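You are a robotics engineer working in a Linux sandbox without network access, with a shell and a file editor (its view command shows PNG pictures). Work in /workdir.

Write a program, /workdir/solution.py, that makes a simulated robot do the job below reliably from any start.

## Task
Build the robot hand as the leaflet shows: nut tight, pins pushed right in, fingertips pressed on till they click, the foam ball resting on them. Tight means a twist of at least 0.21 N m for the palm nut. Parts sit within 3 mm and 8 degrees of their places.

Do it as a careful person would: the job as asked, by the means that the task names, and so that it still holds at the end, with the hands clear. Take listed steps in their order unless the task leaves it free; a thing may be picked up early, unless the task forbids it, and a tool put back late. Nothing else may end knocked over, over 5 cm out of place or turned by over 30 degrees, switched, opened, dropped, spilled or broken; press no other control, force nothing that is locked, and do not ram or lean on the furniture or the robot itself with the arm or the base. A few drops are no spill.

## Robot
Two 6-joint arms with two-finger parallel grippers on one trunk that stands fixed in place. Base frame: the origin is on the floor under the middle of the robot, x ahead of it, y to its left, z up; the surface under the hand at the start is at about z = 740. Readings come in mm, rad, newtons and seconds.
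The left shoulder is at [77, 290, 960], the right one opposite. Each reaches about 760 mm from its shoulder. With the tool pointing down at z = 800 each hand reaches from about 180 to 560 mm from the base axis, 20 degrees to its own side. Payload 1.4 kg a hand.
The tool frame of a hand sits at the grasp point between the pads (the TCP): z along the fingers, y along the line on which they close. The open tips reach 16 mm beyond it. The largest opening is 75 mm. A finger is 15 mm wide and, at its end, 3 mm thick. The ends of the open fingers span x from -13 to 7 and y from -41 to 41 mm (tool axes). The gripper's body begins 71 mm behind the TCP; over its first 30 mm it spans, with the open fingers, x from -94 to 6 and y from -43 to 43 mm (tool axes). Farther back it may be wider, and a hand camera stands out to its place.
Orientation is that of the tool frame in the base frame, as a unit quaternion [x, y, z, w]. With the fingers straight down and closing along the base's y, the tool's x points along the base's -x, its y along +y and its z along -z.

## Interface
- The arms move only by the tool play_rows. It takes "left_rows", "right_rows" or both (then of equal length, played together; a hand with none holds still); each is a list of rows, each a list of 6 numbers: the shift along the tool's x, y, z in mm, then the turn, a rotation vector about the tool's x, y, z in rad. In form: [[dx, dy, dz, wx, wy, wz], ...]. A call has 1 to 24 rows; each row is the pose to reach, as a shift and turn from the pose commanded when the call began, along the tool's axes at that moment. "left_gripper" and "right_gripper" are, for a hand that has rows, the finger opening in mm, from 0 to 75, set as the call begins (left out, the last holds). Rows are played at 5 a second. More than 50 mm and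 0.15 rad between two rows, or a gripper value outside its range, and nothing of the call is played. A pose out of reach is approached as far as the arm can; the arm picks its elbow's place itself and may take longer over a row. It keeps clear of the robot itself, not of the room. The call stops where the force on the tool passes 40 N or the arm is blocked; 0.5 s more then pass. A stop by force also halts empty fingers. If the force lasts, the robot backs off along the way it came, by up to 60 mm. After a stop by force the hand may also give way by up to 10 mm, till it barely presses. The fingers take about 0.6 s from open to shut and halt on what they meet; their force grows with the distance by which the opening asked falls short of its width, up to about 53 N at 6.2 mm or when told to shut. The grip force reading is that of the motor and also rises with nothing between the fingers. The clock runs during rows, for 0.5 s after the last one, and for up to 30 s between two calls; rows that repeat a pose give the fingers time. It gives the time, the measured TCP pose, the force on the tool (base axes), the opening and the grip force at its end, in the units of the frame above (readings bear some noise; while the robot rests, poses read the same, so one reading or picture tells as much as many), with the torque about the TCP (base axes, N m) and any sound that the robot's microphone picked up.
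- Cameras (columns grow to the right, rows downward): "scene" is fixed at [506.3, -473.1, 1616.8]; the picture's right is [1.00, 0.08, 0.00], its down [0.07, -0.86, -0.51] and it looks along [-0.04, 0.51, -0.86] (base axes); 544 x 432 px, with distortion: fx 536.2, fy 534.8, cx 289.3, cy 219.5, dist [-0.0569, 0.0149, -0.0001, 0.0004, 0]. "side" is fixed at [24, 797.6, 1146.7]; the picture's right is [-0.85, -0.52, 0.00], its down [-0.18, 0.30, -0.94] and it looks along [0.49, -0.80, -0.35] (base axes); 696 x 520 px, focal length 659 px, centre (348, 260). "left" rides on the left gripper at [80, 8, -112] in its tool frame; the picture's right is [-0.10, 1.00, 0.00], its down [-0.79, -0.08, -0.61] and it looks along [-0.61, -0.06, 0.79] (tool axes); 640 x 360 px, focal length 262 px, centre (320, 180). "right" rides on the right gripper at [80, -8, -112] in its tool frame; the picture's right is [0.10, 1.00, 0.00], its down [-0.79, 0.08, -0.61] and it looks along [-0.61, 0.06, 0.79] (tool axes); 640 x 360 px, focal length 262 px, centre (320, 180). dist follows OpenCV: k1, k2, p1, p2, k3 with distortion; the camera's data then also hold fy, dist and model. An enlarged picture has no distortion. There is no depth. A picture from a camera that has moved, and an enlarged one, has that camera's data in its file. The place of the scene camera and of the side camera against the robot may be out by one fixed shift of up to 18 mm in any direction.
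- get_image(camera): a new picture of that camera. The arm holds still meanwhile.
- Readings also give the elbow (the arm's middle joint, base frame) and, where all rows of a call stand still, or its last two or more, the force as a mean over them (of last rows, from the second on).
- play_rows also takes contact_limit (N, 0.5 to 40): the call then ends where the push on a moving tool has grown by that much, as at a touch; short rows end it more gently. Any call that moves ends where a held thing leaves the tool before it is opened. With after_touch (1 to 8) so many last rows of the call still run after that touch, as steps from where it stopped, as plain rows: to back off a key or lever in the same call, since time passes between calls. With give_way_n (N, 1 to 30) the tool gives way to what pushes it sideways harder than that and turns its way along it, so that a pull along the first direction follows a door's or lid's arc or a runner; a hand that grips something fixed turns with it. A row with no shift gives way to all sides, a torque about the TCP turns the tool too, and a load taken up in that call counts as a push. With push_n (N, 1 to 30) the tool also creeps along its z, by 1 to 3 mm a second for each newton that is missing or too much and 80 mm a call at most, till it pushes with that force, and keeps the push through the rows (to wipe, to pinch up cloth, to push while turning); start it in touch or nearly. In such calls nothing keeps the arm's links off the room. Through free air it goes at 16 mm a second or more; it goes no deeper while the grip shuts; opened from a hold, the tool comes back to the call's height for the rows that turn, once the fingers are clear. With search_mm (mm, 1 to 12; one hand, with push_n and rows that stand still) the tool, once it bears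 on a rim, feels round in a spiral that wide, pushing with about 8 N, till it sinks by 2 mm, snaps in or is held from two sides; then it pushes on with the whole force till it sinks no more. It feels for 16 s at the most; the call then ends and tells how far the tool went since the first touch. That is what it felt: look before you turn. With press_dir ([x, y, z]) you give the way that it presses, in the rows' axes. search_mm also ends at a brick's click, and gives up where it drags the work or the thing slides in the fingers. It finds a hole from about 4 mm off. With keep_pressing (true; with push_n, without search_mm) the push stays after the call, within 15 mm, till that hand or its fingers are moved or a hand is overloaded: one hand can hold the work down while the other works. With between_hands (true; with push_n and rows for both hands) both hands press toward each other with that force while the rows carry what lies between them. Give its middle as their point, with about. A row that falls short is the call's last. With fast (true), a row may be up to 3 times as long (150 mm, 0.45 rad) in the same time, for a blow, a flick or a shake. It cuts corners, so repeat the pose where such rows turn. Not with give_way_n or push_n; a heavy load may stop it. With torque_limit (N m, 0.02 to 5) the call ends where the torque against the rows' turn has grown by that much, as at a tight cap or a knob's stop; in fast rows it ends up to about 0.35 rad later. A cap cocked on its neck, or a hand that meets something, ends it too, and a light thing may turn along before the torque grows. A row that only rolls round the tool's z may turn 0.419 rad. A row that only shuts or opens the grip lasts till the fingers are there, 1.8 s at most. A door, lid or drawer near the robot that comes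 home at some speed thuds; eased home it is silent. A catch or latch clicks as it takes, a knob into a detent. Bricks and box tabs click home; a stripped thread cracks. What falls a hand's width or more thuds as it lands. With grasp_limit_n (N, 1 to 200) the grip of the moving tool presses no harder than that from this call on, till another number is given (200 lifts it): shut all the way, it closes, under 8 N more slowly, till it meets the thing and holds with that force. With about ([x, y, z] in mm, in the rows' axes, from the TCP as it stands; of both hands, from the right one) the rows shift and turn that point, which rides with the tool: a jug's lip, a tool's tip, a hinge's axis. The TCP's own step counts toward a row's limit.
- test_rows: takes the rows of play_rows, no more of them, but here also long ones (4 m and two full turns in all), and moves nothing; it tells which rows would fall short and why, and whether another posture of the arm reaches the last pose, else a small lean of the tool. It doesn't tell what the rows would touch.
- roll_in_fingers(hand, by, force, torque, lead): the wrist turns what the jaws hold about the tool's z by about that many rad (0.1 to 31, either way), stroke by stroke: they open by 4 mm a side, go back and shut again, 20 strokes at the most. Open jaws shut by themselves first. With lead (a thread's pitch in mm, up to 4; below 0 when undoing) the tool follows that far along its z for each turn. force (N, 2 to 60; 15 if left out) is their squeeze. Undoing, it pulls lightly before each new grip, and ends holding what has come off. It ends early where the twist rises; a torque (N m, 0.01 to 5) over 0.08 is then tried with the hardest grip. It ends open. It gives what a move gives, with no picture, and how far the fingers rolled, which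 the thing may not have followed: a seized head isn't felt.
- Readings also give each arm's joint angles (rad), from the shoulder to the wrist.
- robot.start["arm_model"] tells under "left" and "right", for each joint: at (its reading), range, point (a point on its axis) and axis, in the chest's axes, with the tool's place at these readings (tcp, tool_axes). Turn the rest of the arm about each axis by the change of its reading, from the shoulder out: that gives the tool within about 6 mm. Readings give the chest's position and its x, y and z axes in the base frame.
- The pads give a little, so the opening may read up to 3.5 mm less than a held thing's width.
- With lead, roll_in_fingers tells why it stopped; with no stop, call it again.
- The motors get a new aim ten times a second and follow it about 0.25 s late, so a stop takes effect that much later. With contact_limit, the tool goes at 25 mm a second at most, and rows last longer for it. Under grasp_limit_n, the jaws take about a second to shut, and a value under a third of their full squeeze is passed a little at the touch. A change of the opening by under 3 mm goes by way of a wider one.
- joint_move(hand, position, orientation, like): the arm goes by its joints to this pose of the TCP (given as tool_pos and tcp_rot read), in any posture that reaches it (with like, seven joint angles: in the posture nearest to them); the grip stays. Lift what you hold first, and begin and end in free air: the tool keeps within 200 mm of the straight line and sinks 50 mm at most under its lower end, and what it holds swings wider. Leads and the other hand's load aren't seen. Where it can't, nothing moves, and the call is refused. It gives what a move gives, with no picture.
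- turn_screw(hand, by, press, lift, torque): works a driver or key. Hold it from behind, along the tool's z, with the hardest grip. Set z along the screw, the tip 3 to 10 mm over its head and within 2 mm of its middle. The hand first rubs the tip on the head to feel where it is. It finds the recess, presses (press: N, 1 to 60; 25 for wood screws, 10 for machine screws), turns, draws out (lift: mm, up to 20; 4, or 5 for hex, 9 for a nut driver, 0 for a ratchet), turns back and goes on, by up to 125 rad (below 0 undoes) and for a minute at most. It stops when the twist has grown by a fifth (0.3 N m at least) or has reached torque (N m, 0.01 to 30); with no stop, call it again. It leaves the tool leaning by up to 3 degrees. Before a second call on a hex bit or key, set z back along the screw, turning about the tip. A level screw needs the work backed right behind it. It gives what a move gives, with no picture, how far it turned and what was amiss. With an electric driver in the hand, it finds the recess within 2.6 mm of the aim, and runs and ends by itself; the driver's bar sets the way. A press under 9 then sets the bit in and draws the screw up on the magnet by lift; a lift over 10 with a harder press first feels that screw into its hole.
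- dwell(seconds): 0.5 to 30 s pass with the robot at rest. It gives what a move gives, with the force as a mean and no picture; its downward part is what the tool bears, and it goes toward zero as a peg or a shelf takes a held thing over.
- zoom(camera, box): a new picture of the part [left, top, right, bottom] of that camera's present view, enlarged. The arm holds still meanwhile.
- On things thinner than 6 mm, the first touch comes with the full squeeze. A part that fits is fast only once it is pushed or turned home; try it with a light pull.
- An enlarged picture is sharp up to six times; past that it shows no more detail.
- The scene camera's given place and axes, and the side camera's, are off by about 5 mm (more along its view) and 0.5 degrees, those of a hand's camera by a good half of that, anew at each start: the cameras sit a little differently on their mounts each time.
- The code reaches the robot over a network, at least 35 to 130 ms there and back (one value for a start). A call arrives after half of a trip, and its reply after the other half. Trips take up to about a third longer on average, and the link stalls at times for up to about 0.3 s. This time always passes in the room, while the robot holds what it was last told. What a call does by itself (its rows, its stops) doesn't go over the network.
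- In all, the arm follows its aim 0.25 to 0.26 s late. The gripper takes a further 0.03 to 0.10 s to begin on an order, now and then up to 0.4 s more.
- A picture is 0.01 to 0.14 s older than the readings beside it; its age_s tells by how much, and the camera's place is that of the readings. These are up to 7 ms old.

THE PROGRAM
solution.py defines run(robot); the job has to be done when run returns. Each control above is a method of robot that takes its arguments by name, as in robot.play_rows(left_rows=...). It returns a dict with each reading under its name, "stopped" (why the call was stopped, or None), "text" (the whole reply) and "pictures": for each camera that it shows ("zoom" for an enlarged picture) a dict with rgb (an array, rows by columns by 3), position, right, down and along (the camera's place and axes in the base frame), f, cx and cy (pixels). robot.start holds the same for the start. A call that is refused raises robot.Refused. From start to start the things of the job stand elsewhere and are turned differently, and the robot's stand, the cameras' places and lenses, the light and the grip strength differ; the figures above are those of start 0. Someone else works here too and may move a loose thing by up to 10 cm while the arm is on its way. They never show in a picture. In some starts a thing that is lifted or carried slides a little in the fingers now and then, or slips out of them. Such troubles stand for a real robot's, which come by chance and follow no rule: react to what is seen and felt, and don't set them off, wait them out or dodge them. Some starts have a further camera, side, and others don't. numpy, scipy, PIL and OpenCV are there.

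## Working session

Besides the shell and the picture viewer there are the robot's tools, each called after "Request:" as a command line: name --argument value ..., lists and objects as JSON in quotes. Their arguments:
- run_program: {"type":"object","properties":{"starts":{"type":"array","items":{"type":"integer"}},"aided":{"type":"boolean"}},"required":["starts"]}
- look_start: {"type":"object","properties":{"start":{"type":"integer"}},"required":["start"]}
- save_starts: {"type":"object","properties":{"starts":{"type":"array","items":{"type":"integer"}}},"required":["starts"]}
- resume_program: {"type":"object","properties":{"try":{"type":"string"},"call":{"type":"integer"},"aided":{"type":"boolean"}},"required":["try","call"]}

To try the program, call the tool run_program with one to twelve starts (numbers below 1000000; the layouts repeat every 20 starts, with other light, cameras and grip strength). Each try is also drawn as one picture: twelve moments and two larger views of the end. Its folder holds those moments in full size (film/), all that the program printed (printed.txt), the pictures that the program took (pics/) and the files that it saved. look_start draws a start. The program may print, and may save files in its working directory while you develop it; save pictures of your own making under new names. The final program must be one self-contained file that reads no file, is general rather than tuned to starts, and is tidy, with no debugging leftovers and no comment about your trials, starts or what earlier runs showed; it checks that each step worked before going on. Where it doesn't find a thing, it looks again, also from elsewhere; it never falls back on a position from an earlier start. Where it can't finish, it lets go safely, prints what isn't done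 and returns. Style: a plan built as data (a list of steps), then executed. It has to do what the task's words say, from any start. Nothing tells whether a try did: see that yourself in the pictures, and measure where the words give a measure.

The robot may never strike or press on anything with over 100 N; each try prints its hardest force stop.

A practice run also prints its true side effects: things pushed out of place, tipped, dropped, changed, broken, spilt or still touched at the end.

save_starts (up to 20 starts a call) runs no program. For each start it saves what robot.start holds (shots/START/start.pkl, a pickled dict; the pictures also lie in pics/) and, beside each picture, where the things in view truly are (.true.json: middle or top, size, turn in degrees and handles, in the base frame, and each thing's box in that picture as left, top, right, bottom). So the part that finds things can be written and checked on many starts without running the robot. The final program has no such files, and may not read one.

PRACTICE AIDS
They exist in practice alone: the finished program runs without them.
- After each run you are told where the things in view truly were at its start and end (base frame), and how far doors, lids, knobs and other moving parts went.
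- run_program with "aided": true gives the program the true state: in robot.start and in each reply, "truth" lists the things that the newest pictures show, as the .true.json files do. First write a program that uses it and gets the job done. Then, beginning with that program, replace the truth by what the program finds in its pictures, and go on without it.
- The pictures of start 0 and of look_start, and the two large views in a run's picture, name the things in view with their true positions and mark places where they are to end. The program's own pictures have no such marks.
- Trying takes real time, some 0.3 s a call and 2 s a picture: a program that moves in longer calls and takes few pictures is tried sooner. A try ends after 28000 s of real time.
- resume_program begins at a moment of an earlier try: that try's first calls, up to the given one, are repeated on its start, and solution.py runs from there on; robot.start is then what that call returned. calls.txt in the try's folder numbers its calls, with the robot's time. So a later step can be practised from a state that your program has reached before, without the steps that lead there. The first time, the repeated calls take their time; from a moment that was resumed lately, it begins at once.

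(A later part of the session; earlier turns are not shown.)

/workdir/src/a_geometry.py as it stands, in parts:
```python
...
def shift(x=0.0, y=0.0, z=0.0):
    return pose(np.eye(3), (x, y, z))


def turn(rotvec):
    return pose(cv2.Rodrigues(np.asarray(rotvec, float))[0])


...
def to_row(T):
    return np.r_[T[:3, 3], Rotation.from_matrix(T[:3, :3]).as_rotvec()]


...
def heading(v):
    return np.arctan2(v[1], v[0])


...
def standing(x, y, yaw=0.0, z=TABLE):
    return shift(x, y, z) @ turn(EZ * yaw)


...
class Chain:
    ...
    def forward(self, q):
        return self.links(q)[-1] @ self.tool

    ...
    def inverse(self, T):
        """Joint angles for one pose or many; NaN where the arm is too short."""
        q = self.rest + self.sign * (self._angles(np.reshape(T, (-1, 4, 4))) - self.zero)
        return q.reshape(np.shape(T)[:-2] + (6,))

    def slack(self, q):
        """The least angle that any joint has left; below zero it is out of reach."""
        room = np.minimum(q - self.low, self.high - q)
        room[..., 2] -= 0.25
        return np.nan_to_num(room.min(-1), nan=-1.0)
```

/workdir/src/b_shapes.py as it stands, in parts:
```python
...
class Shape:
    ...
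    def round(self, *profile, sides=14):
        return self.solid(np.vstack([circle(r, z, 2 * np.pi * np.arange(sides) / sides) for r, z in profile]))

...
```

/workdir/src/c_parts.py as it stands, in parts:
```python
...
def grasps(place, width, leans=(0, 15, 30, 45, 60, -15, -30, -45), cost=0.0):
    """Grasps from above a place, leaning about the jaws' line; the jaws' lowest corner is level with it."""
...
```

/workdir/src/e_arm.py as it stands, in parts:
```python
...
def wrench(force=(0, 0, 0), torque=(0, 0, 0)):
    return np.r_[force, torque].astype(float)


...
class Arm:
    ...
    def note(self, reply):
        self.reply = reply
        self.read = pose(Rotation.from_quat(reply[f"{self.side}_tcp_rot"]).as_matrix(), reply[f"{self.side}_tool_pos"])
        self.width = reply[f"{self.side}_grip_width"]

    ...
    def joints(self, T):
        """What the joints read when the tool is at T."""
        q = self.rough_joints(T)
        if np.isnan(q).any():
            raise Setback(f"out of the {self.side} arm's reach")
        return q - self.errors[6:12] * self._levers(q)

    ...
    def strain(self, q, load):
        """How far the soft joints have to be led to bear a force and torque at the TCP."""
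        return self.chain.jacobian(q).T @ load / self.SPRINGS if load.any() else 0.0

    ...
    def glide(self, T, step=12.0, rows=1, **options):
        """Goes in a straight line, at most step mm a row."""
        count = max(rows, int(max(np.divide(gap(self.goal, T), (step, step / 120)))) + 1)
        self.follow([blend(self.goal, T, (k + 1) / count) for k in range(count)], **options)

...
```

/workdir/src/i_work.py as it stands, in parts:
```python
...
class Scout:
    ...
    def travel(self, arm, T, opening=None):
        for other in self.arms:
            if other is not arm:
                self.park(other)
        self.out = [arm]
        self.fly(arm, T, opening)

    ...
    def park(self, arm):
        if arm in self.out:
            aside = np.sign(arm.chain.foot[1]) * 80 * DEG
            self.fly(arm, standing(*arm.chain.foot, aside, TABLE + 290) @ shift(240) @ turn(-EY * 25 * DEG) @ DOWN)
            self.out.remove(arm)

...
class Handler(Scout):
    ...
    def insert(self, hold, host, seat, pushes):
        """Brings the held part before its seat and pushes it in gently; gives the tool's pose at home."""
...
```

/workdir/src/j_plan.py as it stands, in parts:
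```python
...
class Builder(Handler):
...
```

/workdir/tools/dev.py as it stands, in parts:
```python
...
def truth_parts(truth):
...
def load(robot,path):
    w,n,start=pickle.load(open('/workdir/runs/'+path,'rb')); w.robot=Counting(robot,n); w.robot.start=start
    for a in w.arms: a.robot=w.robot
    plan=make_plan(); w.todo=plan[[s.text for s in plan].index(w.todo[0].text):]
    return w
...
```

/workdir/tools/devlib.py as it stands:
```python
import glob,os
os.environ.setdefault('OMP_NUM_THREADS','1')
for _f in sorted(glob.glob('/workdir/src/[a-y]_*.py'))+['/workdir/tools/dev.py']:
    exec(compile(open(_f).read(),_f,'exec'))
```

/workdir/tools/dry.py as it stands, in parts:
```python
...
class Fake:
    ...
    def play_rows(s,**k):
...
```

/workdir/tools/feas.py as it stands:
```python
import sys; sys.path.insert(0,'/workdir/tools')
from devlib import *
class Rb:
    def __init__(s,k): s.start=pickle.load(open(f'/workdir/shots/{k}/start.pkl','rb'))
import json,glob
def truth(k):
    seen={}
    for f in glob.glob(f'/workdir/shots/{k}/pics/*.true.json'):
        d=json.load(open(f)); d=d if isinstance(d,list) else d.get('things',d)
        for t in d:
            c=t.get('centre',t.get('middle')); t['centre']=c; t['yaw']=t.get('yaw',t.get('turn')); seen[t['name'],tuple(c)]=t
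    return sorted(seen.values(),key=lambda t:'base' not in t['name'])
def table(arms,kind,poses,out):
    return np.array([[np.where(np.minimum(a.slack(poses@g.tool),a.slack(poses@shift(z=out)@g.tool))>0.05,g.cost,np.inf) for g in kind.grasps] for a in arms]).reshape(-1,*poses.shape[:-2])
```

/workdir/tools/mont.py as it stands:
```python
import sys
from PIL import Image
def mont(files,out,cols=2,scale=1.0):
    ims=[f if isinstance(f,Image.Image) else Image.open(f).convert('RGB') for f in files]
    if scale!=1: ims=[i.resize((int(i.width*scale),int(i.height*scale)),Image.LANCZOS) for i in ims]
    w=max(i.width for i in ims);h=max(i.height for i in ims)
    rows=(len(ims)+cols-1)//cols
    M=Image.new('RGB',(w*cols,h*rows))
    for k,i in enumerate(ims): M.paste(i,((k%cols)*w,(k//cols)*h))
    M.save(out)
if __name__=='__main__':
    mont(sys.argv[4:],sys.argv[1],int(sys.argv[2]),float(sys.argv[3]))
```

Request:
run_program --starts '[0,10]'

```text
start 0: the program ran to its end; ended at 316 s after 209 calls; force stops 0; side effects: none; picture: runs/015_start0/film.png
truly, at the start (base frame, mm): wrist base middle [560.0, 70.0, 787.0], turned -113.0 degrees; palm plate middle [326.0, 248.0, 755.0], turned 83.0 degrees; finger motor middle [504.0, 244.0, 764.0], turned 129.0 degrees; robot finger middle [526.0, -141.0, 795.0], turned 10.0 degrees; knuckle pin middle [338.0, 3.0, 748.0], turned -55.0 degrees; finger motor middle [309.0, 103.0, 764.0], turned -2.0 degrees; robot finger middle [536.0, -200.0, 795.0], turned 10.0 degrees; knuckle pin middle [290.0, -61.0, 748.0], turned -111.0 degrees; finger motor middle [538.0, 376.0, 764.0], turned -88.0 degrees; robot finger middle [546.0, -259.0, 795.0], turned 10.0 degrees; knuckle pin middle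 [314.0, -139.0, 748.0], turned -114.0 degrees; small foam ball middle [291.0, -276.0, 765.0], turned -91.0 degrees; fingertip middle [536.0, -41.0, 750.0], turned 130.0 degrees; fingertip middle [442.0, -119.0, 750.0], turned 89.0 degrees; fingertip middle [328.0, -187.0, 750.0], turned -76.0 degrees; palm nut middle [418.0, 434.0, 747.0], turned 75.0 degrees
truly, at the end (base frame, mm): wrist base middle [589.0, 462.0, 787.0], turned -74.0 degrees; palm plate middle [326.0, 248.0, 755.0], turned 83.0 degrees; finger motor middle [504.0, 244.0, 764.0], turned 129.0 degrees; robot finger middle [526.0, -141.0, 795.0], turned 10.0 degrees; knuckle pin middle [394.0, -166.0, 748.0], turned -60.0 degrees; finger motor middle [309.0, 103.0, 764.0], turned -2.0 degrees; robot finger middle [536.0, -200.0, 795.0], turned 10.0 degrees; knuckle pin middle [569.0, 292.0, 748.0], turned -91.0 degrees; finger motor middle [538.0, 376.0, 764.0], turned -88.0 degrees; robot finger middle [546.0, -259.0, 795.0], turned 10.0 degrees; knuckle pin middle [314.0, -139.0, 748.0], turned -114.0 degrees; small foam ball middle [291.0, -276.0, 765.0], turned -91.0 degrees; fingertip middle [536.0, -41.0, 750.0], turned 130.0 degrees; fingertip middle [442.0, -119.0, 750.0], turned 89.0 degrees; fingertip middle [328.0, -187.0, 750.0], turned -76.0 degrees; palm nut middle [418.0, 434.0, 747.0], turned 75.0 degrees
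stand the wrist base within reach: the left arm stopped in row 3 (left hand): the arm was blocked; the commanded pose is now the measured one
stand the wrist base within reach: the left arm stopped in row 5 (left hand): the arm was blocked; the commanded pose is now the measured one
stand the wrist base within reach: the jaws missed the wrist base
stand the wrist base within reach: the jaws missed the wrist base
stand the wrist base within reach: the jaws missed the wrist base
stand the wrist base within reach: the jaws missed the wrist base
stand the wrist base within reach: the jaws missed the wrist base
FAILED at stand the wrist base within reach

start 10: the program ran to its end; ended at 386 s after 267 calls; force stops 0; side effects: none; picture: runs/015_start10/film.png
truly, at the start (base frame, mm): wrist base middle [517.0, 78.0, 787.0], turned 175.0 degrees; palm plate middle [416.0, 318.0, 755.0], turned 11.0 degrees; finger motor middle [302.0, 289.0, 764.0], turned 168.0 degrees; robot finger middle [572.0, -101.0, 795.0], turned -4.0 degrees; knuckle pin middle [330.0, -26.0, 748.0], turned -79.0 degrees; finger motor middle [386.0, 107.0, 764.0], turned 83.0 degrees; robot finger middle [567.0, -161.0, 795.0], turned -4.0 degrees; knuckle pin middle [263.0, 0.0, 748.0], turned -125.0 degrees; finger motor middle [446.0, 213.0, 764.0], turned -8.0 degrees; robot finger middle [562.0, -220.0, 795.0], turned -4.0 degrees; knuckle pin middle [328.0, -109.0, 748.0], turned -66.0 degrees; small foam ball middle [521.0, -309.0, 766.0], turned -105.0 degrees; fingertip middle [455.0, -42.0, 750.0], turned 34.0 degrees; fingertip middle [380.0, -41.0, 750.0], turned -91.0 degrees; fingertip middle [338.0, -184.0, 750.0], turned -160.0 degrees; palm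 nut middle [322.0, 445.0, 747.0], turned -28.0 degrees
truly, at the end (base frame, mm): wrist base middle [541.0, 140.0, 787.0], turned -151.0 degrees; palm plate middle [416.0, 318.0, 755.0], turned 11.0 degrees; finger motor middle [302.0, 289.0, 764.0], turned 168.0 degrees; robot finger middle [572.0, -101.0, 795.0], turned -4.0 degrees; knuckle pin middle [291.0, 79.0, 748.0], turned -31.0 degrees; finger motor middle [386.0, 107.0, 764.0], turned 83.0 degrees; robot finger middle [567.0, -161.0, 795.0], turned -4.0 degrees; knuckle pin middle [292.0, 164.0, 748.0], turned -120.0 degrees; finger motor middle [446.0, 213.0, 764.0], turned -8.0 degrees; robot finger middle [562.0, -220.0, 795.0], turned -4.0 degrees; knuckle pin middle [435.0, -278.0, 748.0], turned -90.0 degrees; small foam ball middle [521.0, -309.0, 766.0], turned -105.0 degrees; fingertip middle [455.0, -42.0, 750.0], turned 34.0 degrees; fingertip middle [380.0, -41.0, 750.0], turned -91.0 degrees; fingertip middle [249.0, 0.0, 750.0], turned -104.0 degrees; palm nut middle [322.0, 445.0, 747.0], turned -28.0 degrees
stand the wrist base within reach: out of the left arm's reach
stand the wrist base within reach: out of the left arm's reach
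stand the wrist base within reach: out of the left arm's reach
stand the wrist base within reach: out of the left arm's reach
stand the wrist base within reach: out of the left arm's reach
stand the wrist base within reach: out of the left arm's reach
stand the wrist base within reach: out of the left arm's reach
FAILED at stand the wrist base within reach
```

```bash
cd /workdir && for k in 0 10; do grep -v "wrist base s=.* t=[0-9]\{2\} " runs/015_start$k/dev.txt | awk '/count the parts/{p=1} p' | cut -c1-170 | head -40; echo; done
```

```text
=== saved after count the parts t=95 cpu=24 54
  fit 43 c59 t=114 l pin s=0.78 n=168 d=[ 0.5 -2.7  0.4] r=[-0.7 -0.6  0.1] z=7.5 tilt=[-53.2  21.2]
  fit 44 c62 t=116 l pin s=0.68 n=166 d=[-0.9 -0.8 -0.4] r=[-0.1 -0.2  0. ] z=7.1 tilt=[-53.2  21.1]
  pick pin l lean 0 open 38 cost 0.01 w=17.2 at [279.1 -50.7]
  fit 45 c69 t=126 l pin* s=0.71 n=125 d=[ 0.5 -0.   0.2] r=[0.5 2.1 0.3] z=71.5 tilt=[-57.3  -0.3]
  fit 46 c69 t=126 l pin* s=0.72 n=124 d=[ 0.4 -0.   0.3] r=[0.5 2.2 0.3] z=71.6 tilt=[-57.2  -0.2]
  put_down l lean 0 open 38 cost 0.00 at [553.9 303. ] yaw 0
  fit 47 c80 t=147 r pin s=0.73 n=168 d=[ 0.8  1.2 -1.8] r=[-0.6 -0.1  0.1] z=7.8 tilt=[-47.1 -32.6]
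  fit 48 c83 t=150 r pin s=0.69 n=166 d=[ 0.3 -0.1  0.1] r=[-0.1  0.  -0.1] z=7.9 tilt=[-47.1 -32.6]
  pick pin r lean 0 open 38 cost 0.00 w=17.0 at [328.9   6.4]
  fit 49 c90 t=158 r pin* s=0.65 n=133 d=[ 0.5 -0.8 -0.5] r=[-0.9  2.1 -0.3] z=70.9 tilt=[-49.6 -28.6]
  fit 50 c90 t=158 r pin* s=0.66 n=132 d=[ 0.5 -0.8 -0.6] r=[-1.   2.3 -0.3] z=70.9 tilt=[-49.6 -28.6]
  put_down r lean 0 open 38 cost 0.00 at [ 386.7 -162. ] yaw 30
  fit 51 c101 t=181 l wrist base s=0.84 n=431 d=[-0.4 -0.1  0.1] r=[ 0.  -0.1  0.2] z=0.1 tilt=[-0.1 -0. ]
  fit 52 c104 t=183 l wrist base s=0.81 n=430 d=[-0.2  0.2 -0.7] r=[ 0.1 -0.  -0.1] z=-0.6 tilt=[-0.1 -0.1]
   call 109 play_rows stopped in row 3 (left hand): the arm was blocked; the commanded pose is now the measured one {'stops so far': 1, 'stopped in row 3 (left hand)': 't
!!! setback the left arm stopped in row 3 (left hand): the arm was blocked; the commanded pose is now the measured one play < follow < glide < pick < g < fetch < set_base
   call 110 play_rows None {'stops so far': 1}
   call 111 play_rows None {'stops so far': 1}
   call 112 play_rows None {'stops so far': 1}
   call 113 play_rows None {'stops so far': 1}
  fit 53 c114 t=198 l wrist base s=0.82 n=417 d=[-5.2 -1.2  0.3] r=[-0.1  0.1 -0.4] z=-0.3 tilt=[-0. -0.]
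   call 115 play_rows None {'stops so far': 1}
   call 116 play_rows None {'stops so far': 1}
   call 117 play_rows None {'stops so far': 1}
  fit 54 c118 t=201 l wrist base s=0.82 n=429 d=[-0.7 -1.3 -0.1] r=[ 0.1 -0.1 -0.1] z=-0.4 tilt=[-0.1 -0.1]
   call 119 play_rows None {'stops so far': 1}
   call 120 play_rows None {'stops so far': 1}
   call 121 play_rows None {'stops so far': 1}
   call 122 play_rows None {'stops so far': 1}
   call 123 play_rows stopped in row 5 (left hand): the arm was blocked; the commanded pose is now the measured one {'stops so far': 2, 'stopped in row 5 (left hand)': 't
!!! setback the left arm stopped in row 5 (left hand): the arm was blocked; the commanded pose is now the measured one play < follow < glide < back_off < pick < g < fetch
   call 124 play_rows None {'stops so far': 2}
  fit 55 c125 t=212 l wrist base* s=0.76 n=409 d=[ 2.4  0.8 -0.8] r=[ 1.8 -4.4 -0.9] z=37.1 tilt=[-2.4  4.5]
  fit 56 c125 t=212 l wrist base* s=0.77 n=411 d=[ 2.4  0.8 -0.9] r=[ 1.8 -4.5 -1. ] z=37.0 tilt=[-2.5  4.5]
   call 126 play_rows None {'stops so far': 2}
   call 127 play_rows None {'stops so far': 2}
   call 128 play_rows None {'stops so far': 2}
   call 129 play_rows None {'stops so far': 2}
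   call 130 play_rows None {'stops so far': 2}

=== saved after count the parts t=92 cpu=23 53
  fit 43 c58 t=111 l pin s=0.81 n=169 d=[0.3 2.6 2.2] r=[ 0.4  0.3 -0.1] z=9.0 tilt=[-46.9  33. ]
  fit 44 c61 t=113 l pin s=0.73 n=168 d=[ 0.9 -0.1  0.4] r=[-0.3 -0.1 -0.1] z=9.4 tilt=[-46.8  33. ]
  pick pin l lean 15 open 38 cost 0.04 w=17.1 at [252.9  -8.8]
  fit 45 c67 t=120 l pin* s=0.70 n=136 d=[ 0.   0.5 -0.3] r=[-0.4  0.  -0.1] z=71.4 tilt=[-49.5  28.9]
  fit 46 c67 t=120 l pin* s=0.70 n=136 d=[ 0.1  0.5 -0.4] r=[-0.5 -0.  -0.1] z=71.3 tilt=[-49.5  28.9]
  put_down l lean 15 open 38 cost 0.03 at [281.7 159. ] yaw -30
  fit 47 c78 t=143 r pin s=0.70 n=191 d=[ 0.5  0.4 -3.1] r=[ 0.1 -1.9  3. ] z=5.2 tilt=[-56.1 -11.6]
  fit 48 c80 t=145 r pin s=0.70 n=166 d=[0.3 0.9 0.6] r=[ 0.1 -0.4  0.3] z=5.7 tilt=[-56.1 -11.8]
  pick pin r lean 0 open 38 cost 0.01 w=17.1 at [320.1 -35.9]
  fit 49 c87 t=153 r pin* s=0.68 n=132 d=[ 0.1  0.8 -0.1] r=[-1.1  1.3 -0.1] z=75.3 tilt=[-29.1 -49.4]
  fit 50 c87 t=153 r pin* s=0.69 n=132 d=[ 0.1  0.8 -0.2] r=[-1.3  1.5 -0.1] z=75.3 tilt=[-29.1 -49.3]
  put_down r lean 0 open 38 cost 0.00 at [284.   66.7] yaw 60
  fit 51 c94 t=163 r pin s=0.69 n=191 d=[ 0.7  2.6 -2.5] r=[ 0.3 -1.3  2.9] z=4.7 tilt=[-52.5 -22.8]
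  fit 52 c96 t=164 r pin s=0.74 n=166 d=[-0.4  1.7  0.2] r=[ 0.2 -0.2  0.5] z=4.8 tilt=[-52.3 -23.3]
  pick pin r lean 0 open 38 cost 0.00 w=17.1 at [ 318.9 -122.1]
  fit 53 c103 t=172 r pin* s=0.74 n=132 d=[ 1.  -0.3  0.2] r=[-0.3  1.8 -0.8] z=74.3 tilt=[-57.3   0.9]
  fit 54 c103 t=172 r pin* s=0.75 n=131 d=[ 1.  -0.3  0.2] r=[-0.3  2.  -0.8] z=74.3 tilt=[-57.3   0.9]
  put_down r lean 0 open 38 cost 0.00 at [ 427.9 -285. ] yaw 0
  fit 55 c111 t=183 r fingertip s=0.88 n=91 d=[-1.1  3.8 -0.6] r=[ 0.4 -1.   0.1] z=-0.5 tilt=[-0.9 -0.4]
  fit 56 c113 t=184 r fingertip s=0.91 n=86 d=[0.4 0.2 0.1] r=[ 0.1 -0.2 -0.1] z=-0.4 tilt=[-1.2 -0.5]
  pick fingertip r lean 0 open 36 cost 0.00 w=14.8 at [ 334.8 -195.2]
  fit 57 c120 t=192 r fingertip* s=0.92 n=38 d=[-0.2  0.8  0.7] r=[ 0.2 -1.   0. ] z=67.6 tilt=[-1.1 -0.5]
  fit 58 c120 t=192 r fingertip* s=0.92 n=37 d=[-0.5 -0.5  2.6] r=[ 2.8 -1.4  0. ] z=69.4 tilt=[-1.6 -3.1]
  put_down r lean 0 open 36 cost 0.00 at [245. -12.] yaw 60
  fit 59 c131 t=215 l wrist base s=0.78 n=463 d=[ 0.6 -2.   0.8] r=[-0.2  0.  -0.1] z=0.8 tilt=[0.  0.2]
  fit 60 c134 t=217 l wrist base s=0.76 n=450 d=[-0.2  0.6 -0.3] r=[-0.  -0.   0.1] z=0.6 tilt=[-0.   0.3]
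  pick wrist base l lean 15 open 28 cost 0.04 w=7.5 at [512.4  72.1]
!!! setback out of the left arm's reach joints < route < fly < travel < put_down < g < set_base < work
  fit 61 c143 t=227 l wrist base* s=0.77 n=423 d=[-0.5  0.3 -0.2] r=[ 0.1 -0.1  0.2] z=64.5 tilt=[ 0.7 -0.4]
  fit 62 c143 t=227 l wrist base* s=0.77 n=422 d=[-0.6  0.3 -0.2] r=[ 0.1 -0.1  0.2] z=64.5 tilt=[ 0.7 -0.4]
  put_down l lean 0 open 28 cost 0.00 at [539. 135.] yaw 60
  fit 63 c152 t=241 l wrist base s=0.80 n=459 d=[-0.2 -0.7  0.6] r=[ 0.  -0.1 -0.1] z=0.6 tilt=[-0.1 -0. ]
  fit 64 c154 t=243 l wrist base s=0.78 n=458 d=[-0.4 -0.4 -0.4] r=[-0.  -0.1 -0. ] z=0.3 tilt=[-0.1  0. ]
  pick wrist base l lean 15 open 28 cost 0.03 w=7.5 at [533.9 136.3]
!!! setback out of the left arm's reach joints < route < fly < travel < put_down < g < set_base < work
  fit 65 c161 t=250 l wrist base* s=0.77 n=420 d=[ 0.  -0.2 -0.3] r=[ 0.1 -0.1 -0.2] z=69.8 tilt=[ 0.1 -0.2]
  fit 66 c161 t=250 l wrist base* s=0.77 n=420 d=[ 0.1 -0.2 -0.3] r=[ 0.1 -0.1 -0.2] z=69.8 tilt=[ 0.1 -0.2]
  put_down l lean 0 open 28 cost 0.00 at [539. 135.] yaw 60
  fit 67 c170 t=264 l wrist base s=0.80 n=458 d=[-0.3 -0.9  0.9] r=[-0.  -0.1 -0.1] z=0.9 tilt=[-0.1  0. ]
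```

View /workdir/runs/015_start0/film.png

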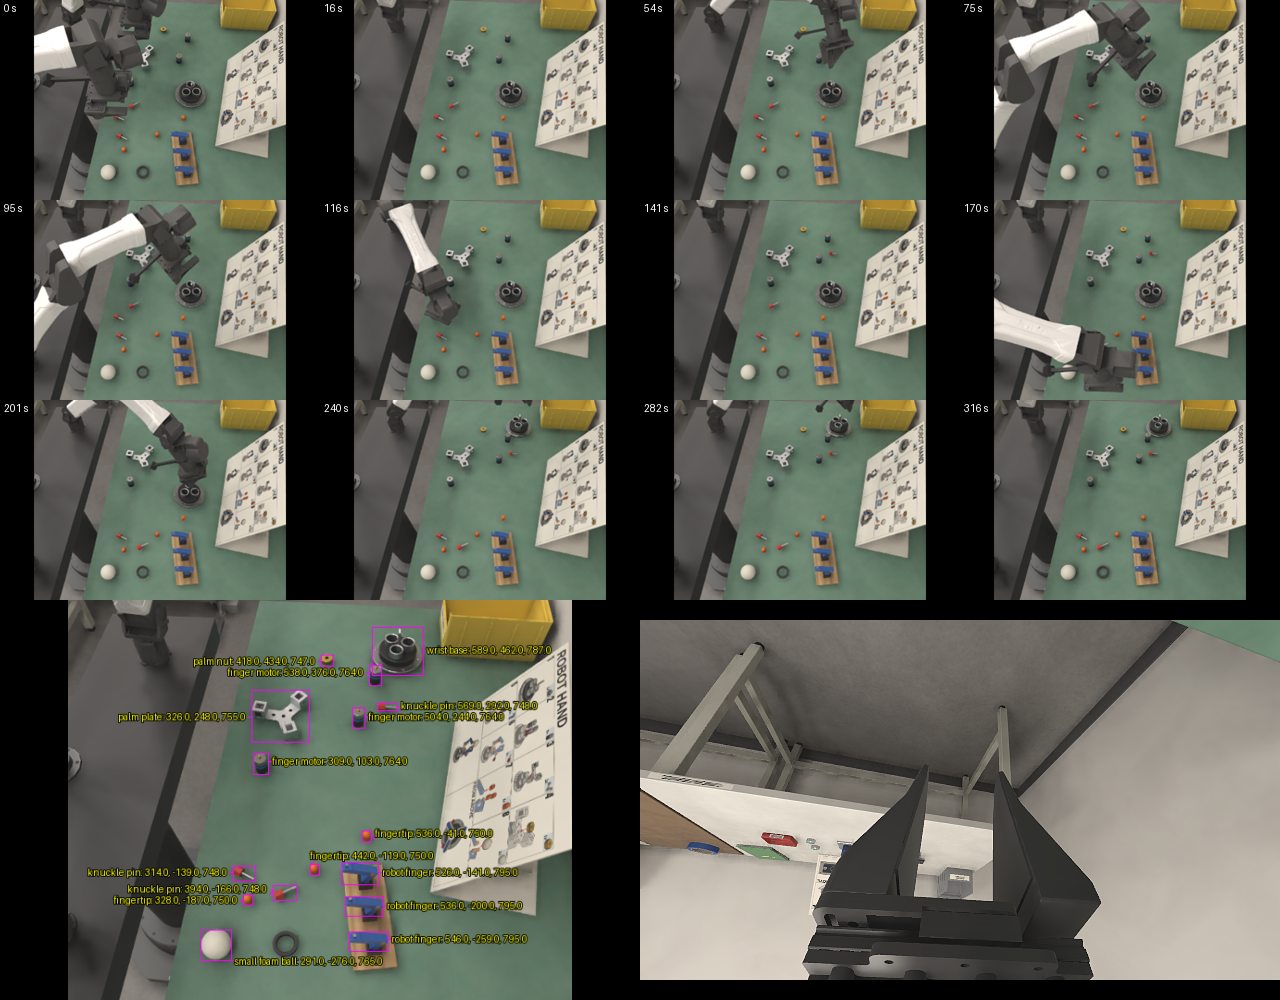

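```bash
cd /workdir && python - <<'E'
import re
for k,rng in((0,list(range(107,112))+list(range(121,135))),(10,range(136,152))):
    t=open(f'runs/015_start{k}/replies.txt').read().split('\n#')
    calls=open(f'runs/015_start{k}/calls.txt').read().split('\n')
    for n in rng:
        x=t[n-1]
        if n==109 and k==0: print(x); print(calls[n-1][:600])
        print(n,x.split()[1],*[m for key in('left_tool_pos','left_wrist_force','left_torque','left_grip_width') for m in re.findall(key+': (.*)',x)])
E
grep -n "wrist base s=" runs/015_start0/dev.txt | tail -8 | cut -c1-170; grep -A12 "^#1[5-9][0-9] " runs/015_start0/replies.txt | grep left_grip_w | sort | uniq -c
```

```text
107 play_rows [553.9, 58.3, 830.2] [-0.5, 0.3, -0.3] [0.02, 0.02, -0.01] 28.1
108 play_rows [554.3, 57.3, 830.2] [-0.5, 1.2, 0.3] [-0.01, 0.01, -0.03] 7.5
109 play_rows clock: 188.8
left_tool_pos: [549.3, 56.4, 830.4]
left_tcp_rot: [0.024, 0.957, -0.029, 0.288]
left_wrist_force: [-1.1, -0.5, -1.1]
left_torque: [-0.19, -0.08, -0.01]
left_grip_width: 7.5
left_gripper_force: 53.2
left_joint angles: [0.492, 0.834, 0.0, 1.304, 0.449, 1.772, 0.386]
left_elbow: [249.7, 197.9, 1136.9]
right_tool_pos: [110.8, -545.0, 1026.7]
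right_tcp_rot: [0.646, 0.736, -0.134, 0.152]
right_wrist_force: [-0.3, -0.1, -0.7]
right_torque: [0.0, 0.0, 0.02]
right_grip_width: 38.0
right_gripper_force: 0.0
right_joint angles: [-1.358, -0.276, 0.0, 1.883, 1.126, 1.604, 0.077]
right_elbow: [48.9, -249.0, 1213.9]
left joints allow a turn about the tool's z of: [2.443, -1.571]
chest position: [0.0, 0.0, 960.0]
chest axes: [[1.0, 0.0, 0.0], [0.0, 1.0, 0.0], [0.0, 0.0, 1.0]]
stops so far: 1
stopped in row 3 (left hand): the arm was blocked; the commanded pose is now the measured one
109 188.8 s play_rows
109 play_rows [549.3, 56.4, 830.4] [-1.1, -0.5, -1.1] [-0.19, -0.08, -0.01] 7.5
110 play_rows [549.4, 56.3, 830.6] [-1.1, -0.1, -2.1] [-0.14, -0.09, -0.03] 7.5
111 play_rows [550.4, 56.3, 830.9] [0.7, 0.7, -0.3] [-0.02, 0.04, -0.02] 27.6
121 play_rows [547.2, 55.9, 829.4] [0.8, 0.5, 1.1] [-0.09, 0.01, -0.03] 7.7
122 play_rows [554.3, 52.1, 845.7] [-3.4, 3.3, -12.4] [-0.01, -0.01, 0.0] 7.7
123 play_rows [520.8, 66.6, 835.9] [-0.1, 0.2, -11.5] [-0.07, -0.05, 0.01] 7.9
124 play_rows [566.0, 473.3, 865.4] [1.8, 1.1, -11.8] [0.09, 0.07, 0.0] 7.7
125 zoom
126 play_rows [578.9, 469.5, 833.5] [-3.0, -0.8, -5.5] [0.28, 0.28, 0.07] 7.7
127 play_rows [580.9, 471.8, 833.2] [-7.0, -3.8, -5.4] [0.29, 0.23, 0.11] 7.7
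128 play_rows [580.9, 473.5, 833.1] [-0.6, -3.9, -3.9] [0.2, 0.32, 0.12] 7.7
129 play_rows [581.9, 474.0, 833.4] [-5.4, -3.2, -5.6] [0.23, 0.27, 0.13] 7.7
130 play_rows [584.5, 474.7, 832.8] [-1.9, -3.5, -1.4] [0.28, 0.45, 0.15] 7.7
131 play_rows [584.7, 470.5, 834.8] [0.4, 1.4, -4.9] [0.53, 0.3, 0.02] 7.7
132 play_rows [603.9, 463.3, 848.7] [1.9, 0.2, -0.8] [0.0, 0.04, 0.0] 28.7
133 play_rows [602.6, 477.0, 923.3] [-0.2, -0.7, -0.4] [0.03, 0.02, -0.03] 28.7
134 play_rows [604.2, 468.2, 927.5] [3.1, 0.9, 0.3] [-0.01, 0.01, -0.04] 28.7
136 play_rows [515.0, 80.5, 815.8] [-1.0, 0.6, -0.4] [0.01, 0.0, 0.0] 28.1
137 play_rows [515.2, 80.7, 815.3] [-4.3, 2.4, -0.6] [0.02, -0.05, -0.01] 28.1
138 play_rows [515.9, 81.7, 815.0] [-0.9, -0.7, 0.5] [0.01, 0.01, 0.03] 28.1
139 play_rows [516.8, 82.6, 814.9] [-0.4, 0.1, 0.2] [0.04, 0.14, -0.03] 7.5
140 play_rows [513.0, 83.9, 824.9] [3.5, -2.4, -12.1] [0.02, 0.03, 0.05] 7.5
141 play_rows [514.7, 83.7, 873.5] [3.0, -0.6, -13.4] [0.03, -0.02, 0.03] 7.5
142 play_rows [539.5, 142.6, 878.9] [1.9, 0.2, -12.3] [0.0, 0.04, -0.06] 7.5
143 zoom
144 play_rows [541.1, 142.0, 830.9] [-2.4, -0.1, -11.5] [0.02, 0.04, -0.02] 7.5
145 play_rows [542.1, 142.4, 824.2] [0.5, -0.3, -12.4] [0.02, 0.07, -0.01] 7.5
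146 play_rows [542.0, 142.6, 821.9] [-1.2, -0.9, -13.3] [0.03, 0.08, 0.0] 7.5
147 play_rows [537.9, 144.0, 814.0] [-6.3, 1.8, 3.8] [0.01, -0.16, -0.06] 7.5
148 play_rows [537.4, 143.5, 814.9] [1.6, -0.2, -0.6] [0.06, 0.06, -0.02] 7.5
149 play_rows [536.4, 143.8, 813.4] [0.1, -0.1, 0.1] [-0.02, 0.0, -0.03] 28.7
150 play_rows [539.5, 142.5, 875.9] [1.0, 0.3, 0.6] [-0.03, 0.03, 0.02] 28.7
151 play_rows [536.8, 143.9, 876.4] [0.9, 0.0, -0.9] [0.04, 0.02, -0.04] 28.7
106:  fit 59 c150 t=245 l wrist base s=0.82 n=308 d=[-0.3  1.7  0.8] r=[-0.2  0.1  0.5] z=-0.1 tilt=[ 0.2 -0.2]
111:  fit 60 c155 t=249 l wrist base s=0.84 n=406 d=[ 0.3 -1.2 -1.1] r=[ 0.2 -0.1 -0.5] z=-1.2 tilt=[ 0.1 -0.4]
122:  fit 61 c165 t=263 l wrist base s=0.80 n=333 d=[-0.6  1.3  0.9] r=[-0.2  0.1  0.5] z=-0.3 tilt=[ 0.2 -0.2]
127:  fit 62 c170 t=267 l wrist base s=0.82 n=407 d=[ 1.  -0.8 -0.2] r=[ 0.2 -0.2 -0.4] z=-0.5 tilt=[-0.  -0.4]
138:  fit 63 c180 t=280 l wrist base s=0.80 n=287 d=[-1.6 -0.   1.1] r=[-0.2  0.2  0.8] z=0.6 tilt=[ 0.2 -0.2]
143:  fit 64 c185 t=284 l wrist base s=0.83 n=409 d=[ 1.7 -1.6 -1.5] r=[ 0.3 -0.2 -0.9] z=-0.9 tilt=[ 0.  -0.5]
154:  fit 65 c195 t=297 l wrist base s=0.78 n=321 d=[-1.1  1.6  0.7] r=[-0.3  0.2  0.4] z=-0.2 tilt=[ 0.3 -0.1]
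159:  fit 66 c200 t=301 l wrist base s=0.83 n=409 d=[ 0.4  0.6 -1.2] r=[ 0.2 -0.2 -0.3] z=-1.4 tilt=[ 0.1 -0.4]
      6 left_grip_width: 0.0
     37 left_grip_width: 27.9
```

```bash
cd /workdir && cat > tools/rep.py <<'E'
import re,sys
run,side,a,b=sys.argv[1],sys.argv[2],int(sys.argv[3]),int(sys.argv[4])
for x in ('\n'+open(f'/workdir/runs/{run}/replies.txt').read()).split('\n#')[1:]:
    n=int(x.split()[0])
    if a<=n<=b:
        known=('left','right','chest','stops so','clock')
        print(n,x.split()[1],*[m for key in('clock',side+'_tool_pos',side+'_wrist_force',side+'_torque',side+'_grip_width') for m in re.findall(key+': (.*)',x)],*([l[:90] for l in x.split('\n')[1:] if l and not l.startswith(known)] if 'zoom' not in x[:12] else []))
E
python tools/rep.py 015_start0 left 149 163; python tools/mont.py v/a.png 2 0.7 runs/015_start0/fit/059.jpg runs/015_start0/fit/060.jpg
```

```text
149 play_rows 245.2 [605.8, 456.3, 926.0] [1.3, 0.2, 0.9] [0.01, 0.01, -0.01] 27.9
150 zoom
151 play_rows 246.8 [612.7, 456.8, 889.1] [1.4, 0.6, 0.4] [-0.02, 0.05, -0.02] 27.9
152 play_rows 247.7 [602.8, 462.5, 867.9] [-4.1, -1.0, 0.3] [0.0, -0.03, 0.02] 27.9
153 play_rows 248.5 [601.5, 459.9, 866.3] [-1.0, -1.3, -0.2] [0.03, -0.01, 0.03] 27.9
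154 play_rows 249.3 [601.0, 461.3, 864.9] [-0.5, -0.3, 0.5] [-0.03, -0.01, 0.0] 27.9
155 zoom
156 play_rows 250.5 [605.8, 460.7, 852.3] [0.7, 0.0, 0.5] [0.01, 0.02, -0.02] 27.9
157 play_rows 251.3 [607.8, 461.6, 849.8] [2.3, 0.4, 1.5] [0.0, 0.03, 0.0] 27.9
158 play_rows 252.1 [607.6, 463.2, 849.5] [2.6, 1.1, 2.8] [-0.02, 0.08, 0.0] 27.9
159 play_rows 253.0 [607.2, 462.5, 848.9] [0.1, 0.0, 0.3] [0.04, -0.01, 0.0] 27.9
160 play_rows 254.0 [599.4, 459.9, 842.5] [-0.9, -0.7, 0.7] [0.01, 0.0, 0.04] 0.0
161 play_rows 255.4 [625.4, 448.1, 873.4] [1.6, -0.4, -0.4] [-0.01, 0.03, -0.03] 0.0
162 play_rows 256.4 [625.5, 448.0, 873.7] [0.8, -0.1, 0.0] [0.02, 0.02, 0.02] 27.9
163 play_rows 258.0 [604.5, 456.3, 924.8] [-0.2, -1.3, 0.3] [-0.01, 0.01, -0.02] 27.9
```

View /workdir/v/a.png

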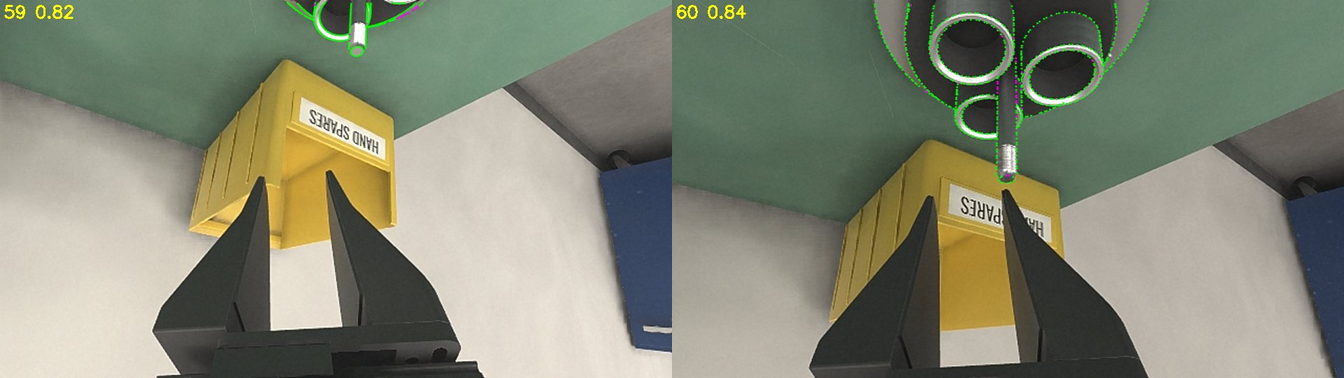

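```bash
cd /workdir && python tools/rep.py 015_start0 left 107 110;  python tools/rep.py 015_start0 left 121 127; cat > tools/t2.py <<'E'
from feas import *
for k in range(20):
    w=Builder(Rb(k),[]); b=truth_parts(truth(k))[0]; out=[]
    for arm in w.arms:
        best=None
        for lean in (-15,-8,0,8,15,22,30,45):
          for yaw in range(0,360,10):
            g=grasps(shift(z=60)@turn(EZ*yaw*DEG),8,(lean,))[0]; T=b.T@g.tool
            if min(arm.slack(T),arm.slack(shift(z=65)@T))>0.05:
                q=arm.joints(shift(z=65)@T); q2=q+arm.strain(q,wrench(EZ*12.3)); d,a=gap(arm.chain.forward(q),arm.chain.forward(q2))
                if best is None or d<best[0]: best=(round(d),round(a,2),lean)
        out.append((round(np.linalg.norm(b.T[:2,3]-arm.chain.foot)),str(best).replace('np.float64','')))
    print(k,b.T[:2,3],out)
w,n,st=pickle.load(open('/workdir/runs/015_start0/state_54.pkl','rb')); arm=w.arms[0]
q=np.array([0.492, 0.834, 1.304, 0.449, 1.772, 0.386]); q2=q+arm.strain(q,wrench(EZ*12.3)); print(gap(arm.chain.forward(q),arm.chain.forward(q2)),(q2-q).round(3).tolist())
E
cd tools; python t2.py
```

```text
107 play_rows 186.0 [553.9, 58.3, 830.2] [-0.5, 0.3, -0.3] [0.02, 0.02, -0.01] 28.1
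108 play_rows 187.1 [554.3, 57.3, 830.2] [-0.5, 1.2, 0.3] [-0.01, 0.01, -0.03] 7.5
109 play_rows 188.8 [549.3, 56.4, 830.4] [-1.1, -0.5, -1.1] [-0.19, -0.08, -0.01] 7.5 stopped in row 3 (left hand): the arm was blocked; the commanded pose is now the measured 
110 play_rows 190.0 [549.4, 56.3, 830.6] [-1.1, -0.1, -2.1] [-0.14, -0.09, -0.03] 7.5
121 play_rows 204.2 [547.2, 55.9, 829.4] [0.8, 0.5, 1.1] [-0.09, 0.01, -0.03] 7.7
122 play_rows 205.4 [554.3, 52.1, 845.7] [-3.4, 3.3, -12.4] [-0.01, -0.01, 0.0] 7.7
123 play_rows 207.5 [520.8, 66.6, 835.9] [-0.1, 0.2, -11.5] [-0.07, -0.05, 0.01] 7.9 stopped in row 5 (left hand): the arm was blocked; the commanded pose is now the measured 
124 play_rows 212.1 [566.0, 473.3, 865.4] [1.8, 1.1, -11.8] [0.09, 0.07, 0.0] 7.7
125 zoom
126 play_rows 213.9 [578.9, 469.5, 833.5] [-3.0, -0.8, -5.5] [0.28, 0.28, 0.07] 7.7
127 play_rows 214.8 [580.9, 471.8, 833.2] [-7.0, -3.8, -5.4] [0.29, 0.23, 0.11] 7.7
0 [560.  70.] [(550, '(65, (0.18), 22)'), (622, '(102, (0.28), 45)')]
1 [464.  92.] [(455, '(38, (0.05), 0)'), (563, '(73, (0.2), 30)')]
2 [423. 139.] [(397, '(31, (0.04), 0)'), (570, '(77, (0.21), 30)')]
3 [521.  89.] [(507, '(49, (0.12), 15)'), (603, '(96, (0.27), 45)')]
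4 [353. 124.] [(342, '(24, (0.03), 0)'), (515, '(51, (0.13), 15)')]
5 [571. -15.] [(600, '(95, (0.26), 45)'), (585, '(84, (0.23), 30)')]
6 [476. 118.] [(454, '(38, (0.05), 0)'), (590, '(86, (0.24), 30)')]
7 [251. 153.] [(241, '(15, (0.01), 0)'), (491, '(45, (0.1), 8)')]
8 [455. 145.] [(424, '(34, (0.05), 0)'), (595, '(86, (0.24), 30)')]
9 [338. 146.] [(318, '(22, (0.03), 0)'), (526, '(54, (0.14), 15)')]
10 [517.  78.] [(508, '(49, (0.12), 15)'), (593, '(86, (0.24), 45)')]
11 [500.  45.] [(509, '(50, (0.12), 15)'), (559, '(69, (0.19), 22)')]
12 [493. 264.] [(434, '(35, (0.05), 0)'), (711, 'None')]
13 [502. 104.] [(483, '(44, (0.1), 8)'), (599, '(89, (0.24), 30)')]
14 [363. 145.] [(341, '(24, (0.03), 0)'), (538, '(61, (0.16), 30)')]
15 [504. 109.] [(483, '(44, (0.1), 8)'), (604, '(94, (0.26), 45)')]
16 [345. 163.] [(316, '(22, (0.03), 0)'), (544, '(64, (0.18), 22)')]
17 [516. -12.] [(552, '(67, (0.18), 22)'), (539, '(60, (0.16), 22)')]
18 [380. 134.] [(361, '(26, (0.03), 0)'), (539, '(61, (0.17), 22)')]
19 [371. 275.] [(312, '(21, (0.02), 0)'), (654, '(122, (0.33), 45)')]
(np.float64(89.05460382213846), np.float64(0.24598393051589862)) [0.0, -0.081, -0.051, -0.113, 0.018, 0.002]
```

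```bash
cd /workdir && cat > solution.py <<'E'
import sys; sys.path.insert(0,'/workdir/tools')
from devlib import *
def run(robot):
    w=Builder(robot,[]); L,R=w.arms; w.park(R)
    for p,lean in (((430,130),0),((600,220),30)):
        T=standing(*p,heading(np.array(p)-L.chain.foot),TABLE+15)@turn(-EY*lean*DEG)@DOWN
        w.travel(L,shift(z=110)@T,0); L.glide(T,8); S=L.sent
        def go(depths,**o):
            r=robot.play_rows(left_rows=[to_row(inv(L.sent)@shift(z=-d)@S).tolist() for d in depths],**o); t=r['clock']-L.reply['clock']; L.note(r); L.sent=shift(z=-depths[-1])@S
            print(max(depths),depths[-1],round(t,1),np.array(gap(L.sent,L.read)).round(2).tolist(),np.abs(L.chain.inverse(L.sent)-L.q).max().round(3),r['left_wrist_force'][2],(r['stopped'] or '')[:50])
            if r['stopped']: L.sent=L.read
            return r['stopped']
        for d in range(40,150,8):
            if go([d-4,d]): break
        go([0,0]); go([*range(20,d+30,10),d+20,d+20,d,d-30,20]); go([0,-40,-80,-110]); L.goal=L.T
E
```

```text
(no output)
```

Request:
run_program --starts '[0]' --aided true

```text
start 0: the program ran to its end; ended at 35 s after 20 calls; force stops 3, the hardest at 42 N; side effects: none; picture: runs/016_start0/film.png
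truly, at the start (base frame, mm): wrist base middle [560.0, 70.0, 787.0], turned -113.0 degrees; palm plate middle [326.0, 248.0, 755.0], turned 83.0 degrees; finger motor middle [504.0, 244.0, 764.0], turned 129.0 degrees; robot finger middle [526.0, -141.0, 795.0], turned 10.0 degrees; knuckle pin middle [338.0, 3.0, 748.0], turned -55.0 degrees; finger motor middle [309.0, 103.0, 764.0], turned -2.0 degrees; robot finger middle [536.0, -200.0, 795.0], turned 10.0 degrees; knuckle pin middle [290.0, -61.0, 748.0], turned -111.0 degrees; finger motor middle [538.0, 376.0, 764.0], turned -88.0 degrees; robot finger middle [546.0, -259.0, 795.0], turned 10.0 degrees; knuckle pin middle [314.0, -139.0, 748.0], turned -114.0 degrees; small foam ball middle [291.0, -276.0, 765.0], turned -91.0 degrees; fingertip middle [536.0, -41.0, 750.0], turned 130.0 degrees; fingertip middle [442.0, -119.0, 750.0], turned 89.0 degrees; fingertip middle [328.0, -187.0, 750.0], turned -76.0 degrees; palm nut middle [418.0, 434.0, 747.0], turned 75.0 degrees
truly, at the end (base frame, mm): wrist base middle [560.0, 70.0, 787.0], turned -113.0 degrees; palm plate middle [326.0, 248.0, 755.0], turned 83.0 degrees; finger motor middle [504.0, 244.0, 764.0], turned 129.0 degrees; robot finger middle [526.0, -141.0, 795.0], turned 10.0 degrees; knuckle pin middle [338.0, 3.0, 748.0], turned -55.0 degrees; finger motor middle [309.0, 103.0, 764.0], turned -2.0 degrees; robot finger middle [536.0, -200.0, 795.0], turned 10.0 degrees; knuckle pin middle [290.0, -61.0, 748.0], turned -111.0 degrees; finger motor middle [538.0, 376.0, 764.0], turned -88.0 degrees; robot finger middle [546.0, -259.0, 795.0], turned 10.0 degrees; knuckle pin middle [314.0, -139.0, 748.0], turned -114.0 degrees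; small foam ball middle [291.0, -276.0, 765.0], turned -91.0 degrees; fingertip middle [536.0, -41.0, 750.0], turned 130.0 degrees; fingertip middle [442.0, -119.0, 750.0], turned 89.0 degrees; fingertip middle [328.0, -187.0, 750.0], turned -76.0 degrees; palm nut middle [418.0, 434.0, 747.0], turned 75.0 degrees
40 40 0.9 [38.38, 0.01] 0.088 -0.2 stopped in row 2 (left hand): the force on the too
0 0 1.0 [0.92, 0.0] 0.01 0.4 
60 20 2.7 [16.27, 0.0] 0.048 9.9 
0 -110 1.4 [6.55, 0.01] 0.021 -0.4 
40 40 1.0 [42.54, 0.01] 0.1 17.1 
48 48 1.0 [49.42, 0.01] 0.116 20.8 
56 56 1.0 [56.9, 0.0] 0.14 22.6 
64 64 1.0 [63.91, 0.01] 0.168 25.5 
72 72 1.0 [70.91, 0.01] 0.19 26.7 
80 80 1.0 [78.19, 0.01] 0.207 32.1 
88 88 1.0 [84.9, 0.02] 0.232 34.1 
96 96 1.0 [101.18, 0.05] 0.304 3.9 stopped in row 2 (left hand): the force on the too
0 0 1.0 [5.44, 0.01] 0.019 9.8 
120 20 2.1 [27.13, 0.09] 0.197 4.9 stopped in row 8 (left hand): the force on the too
0 -110 1.4 [11.05, 0.05] 0.122 -0.7
```

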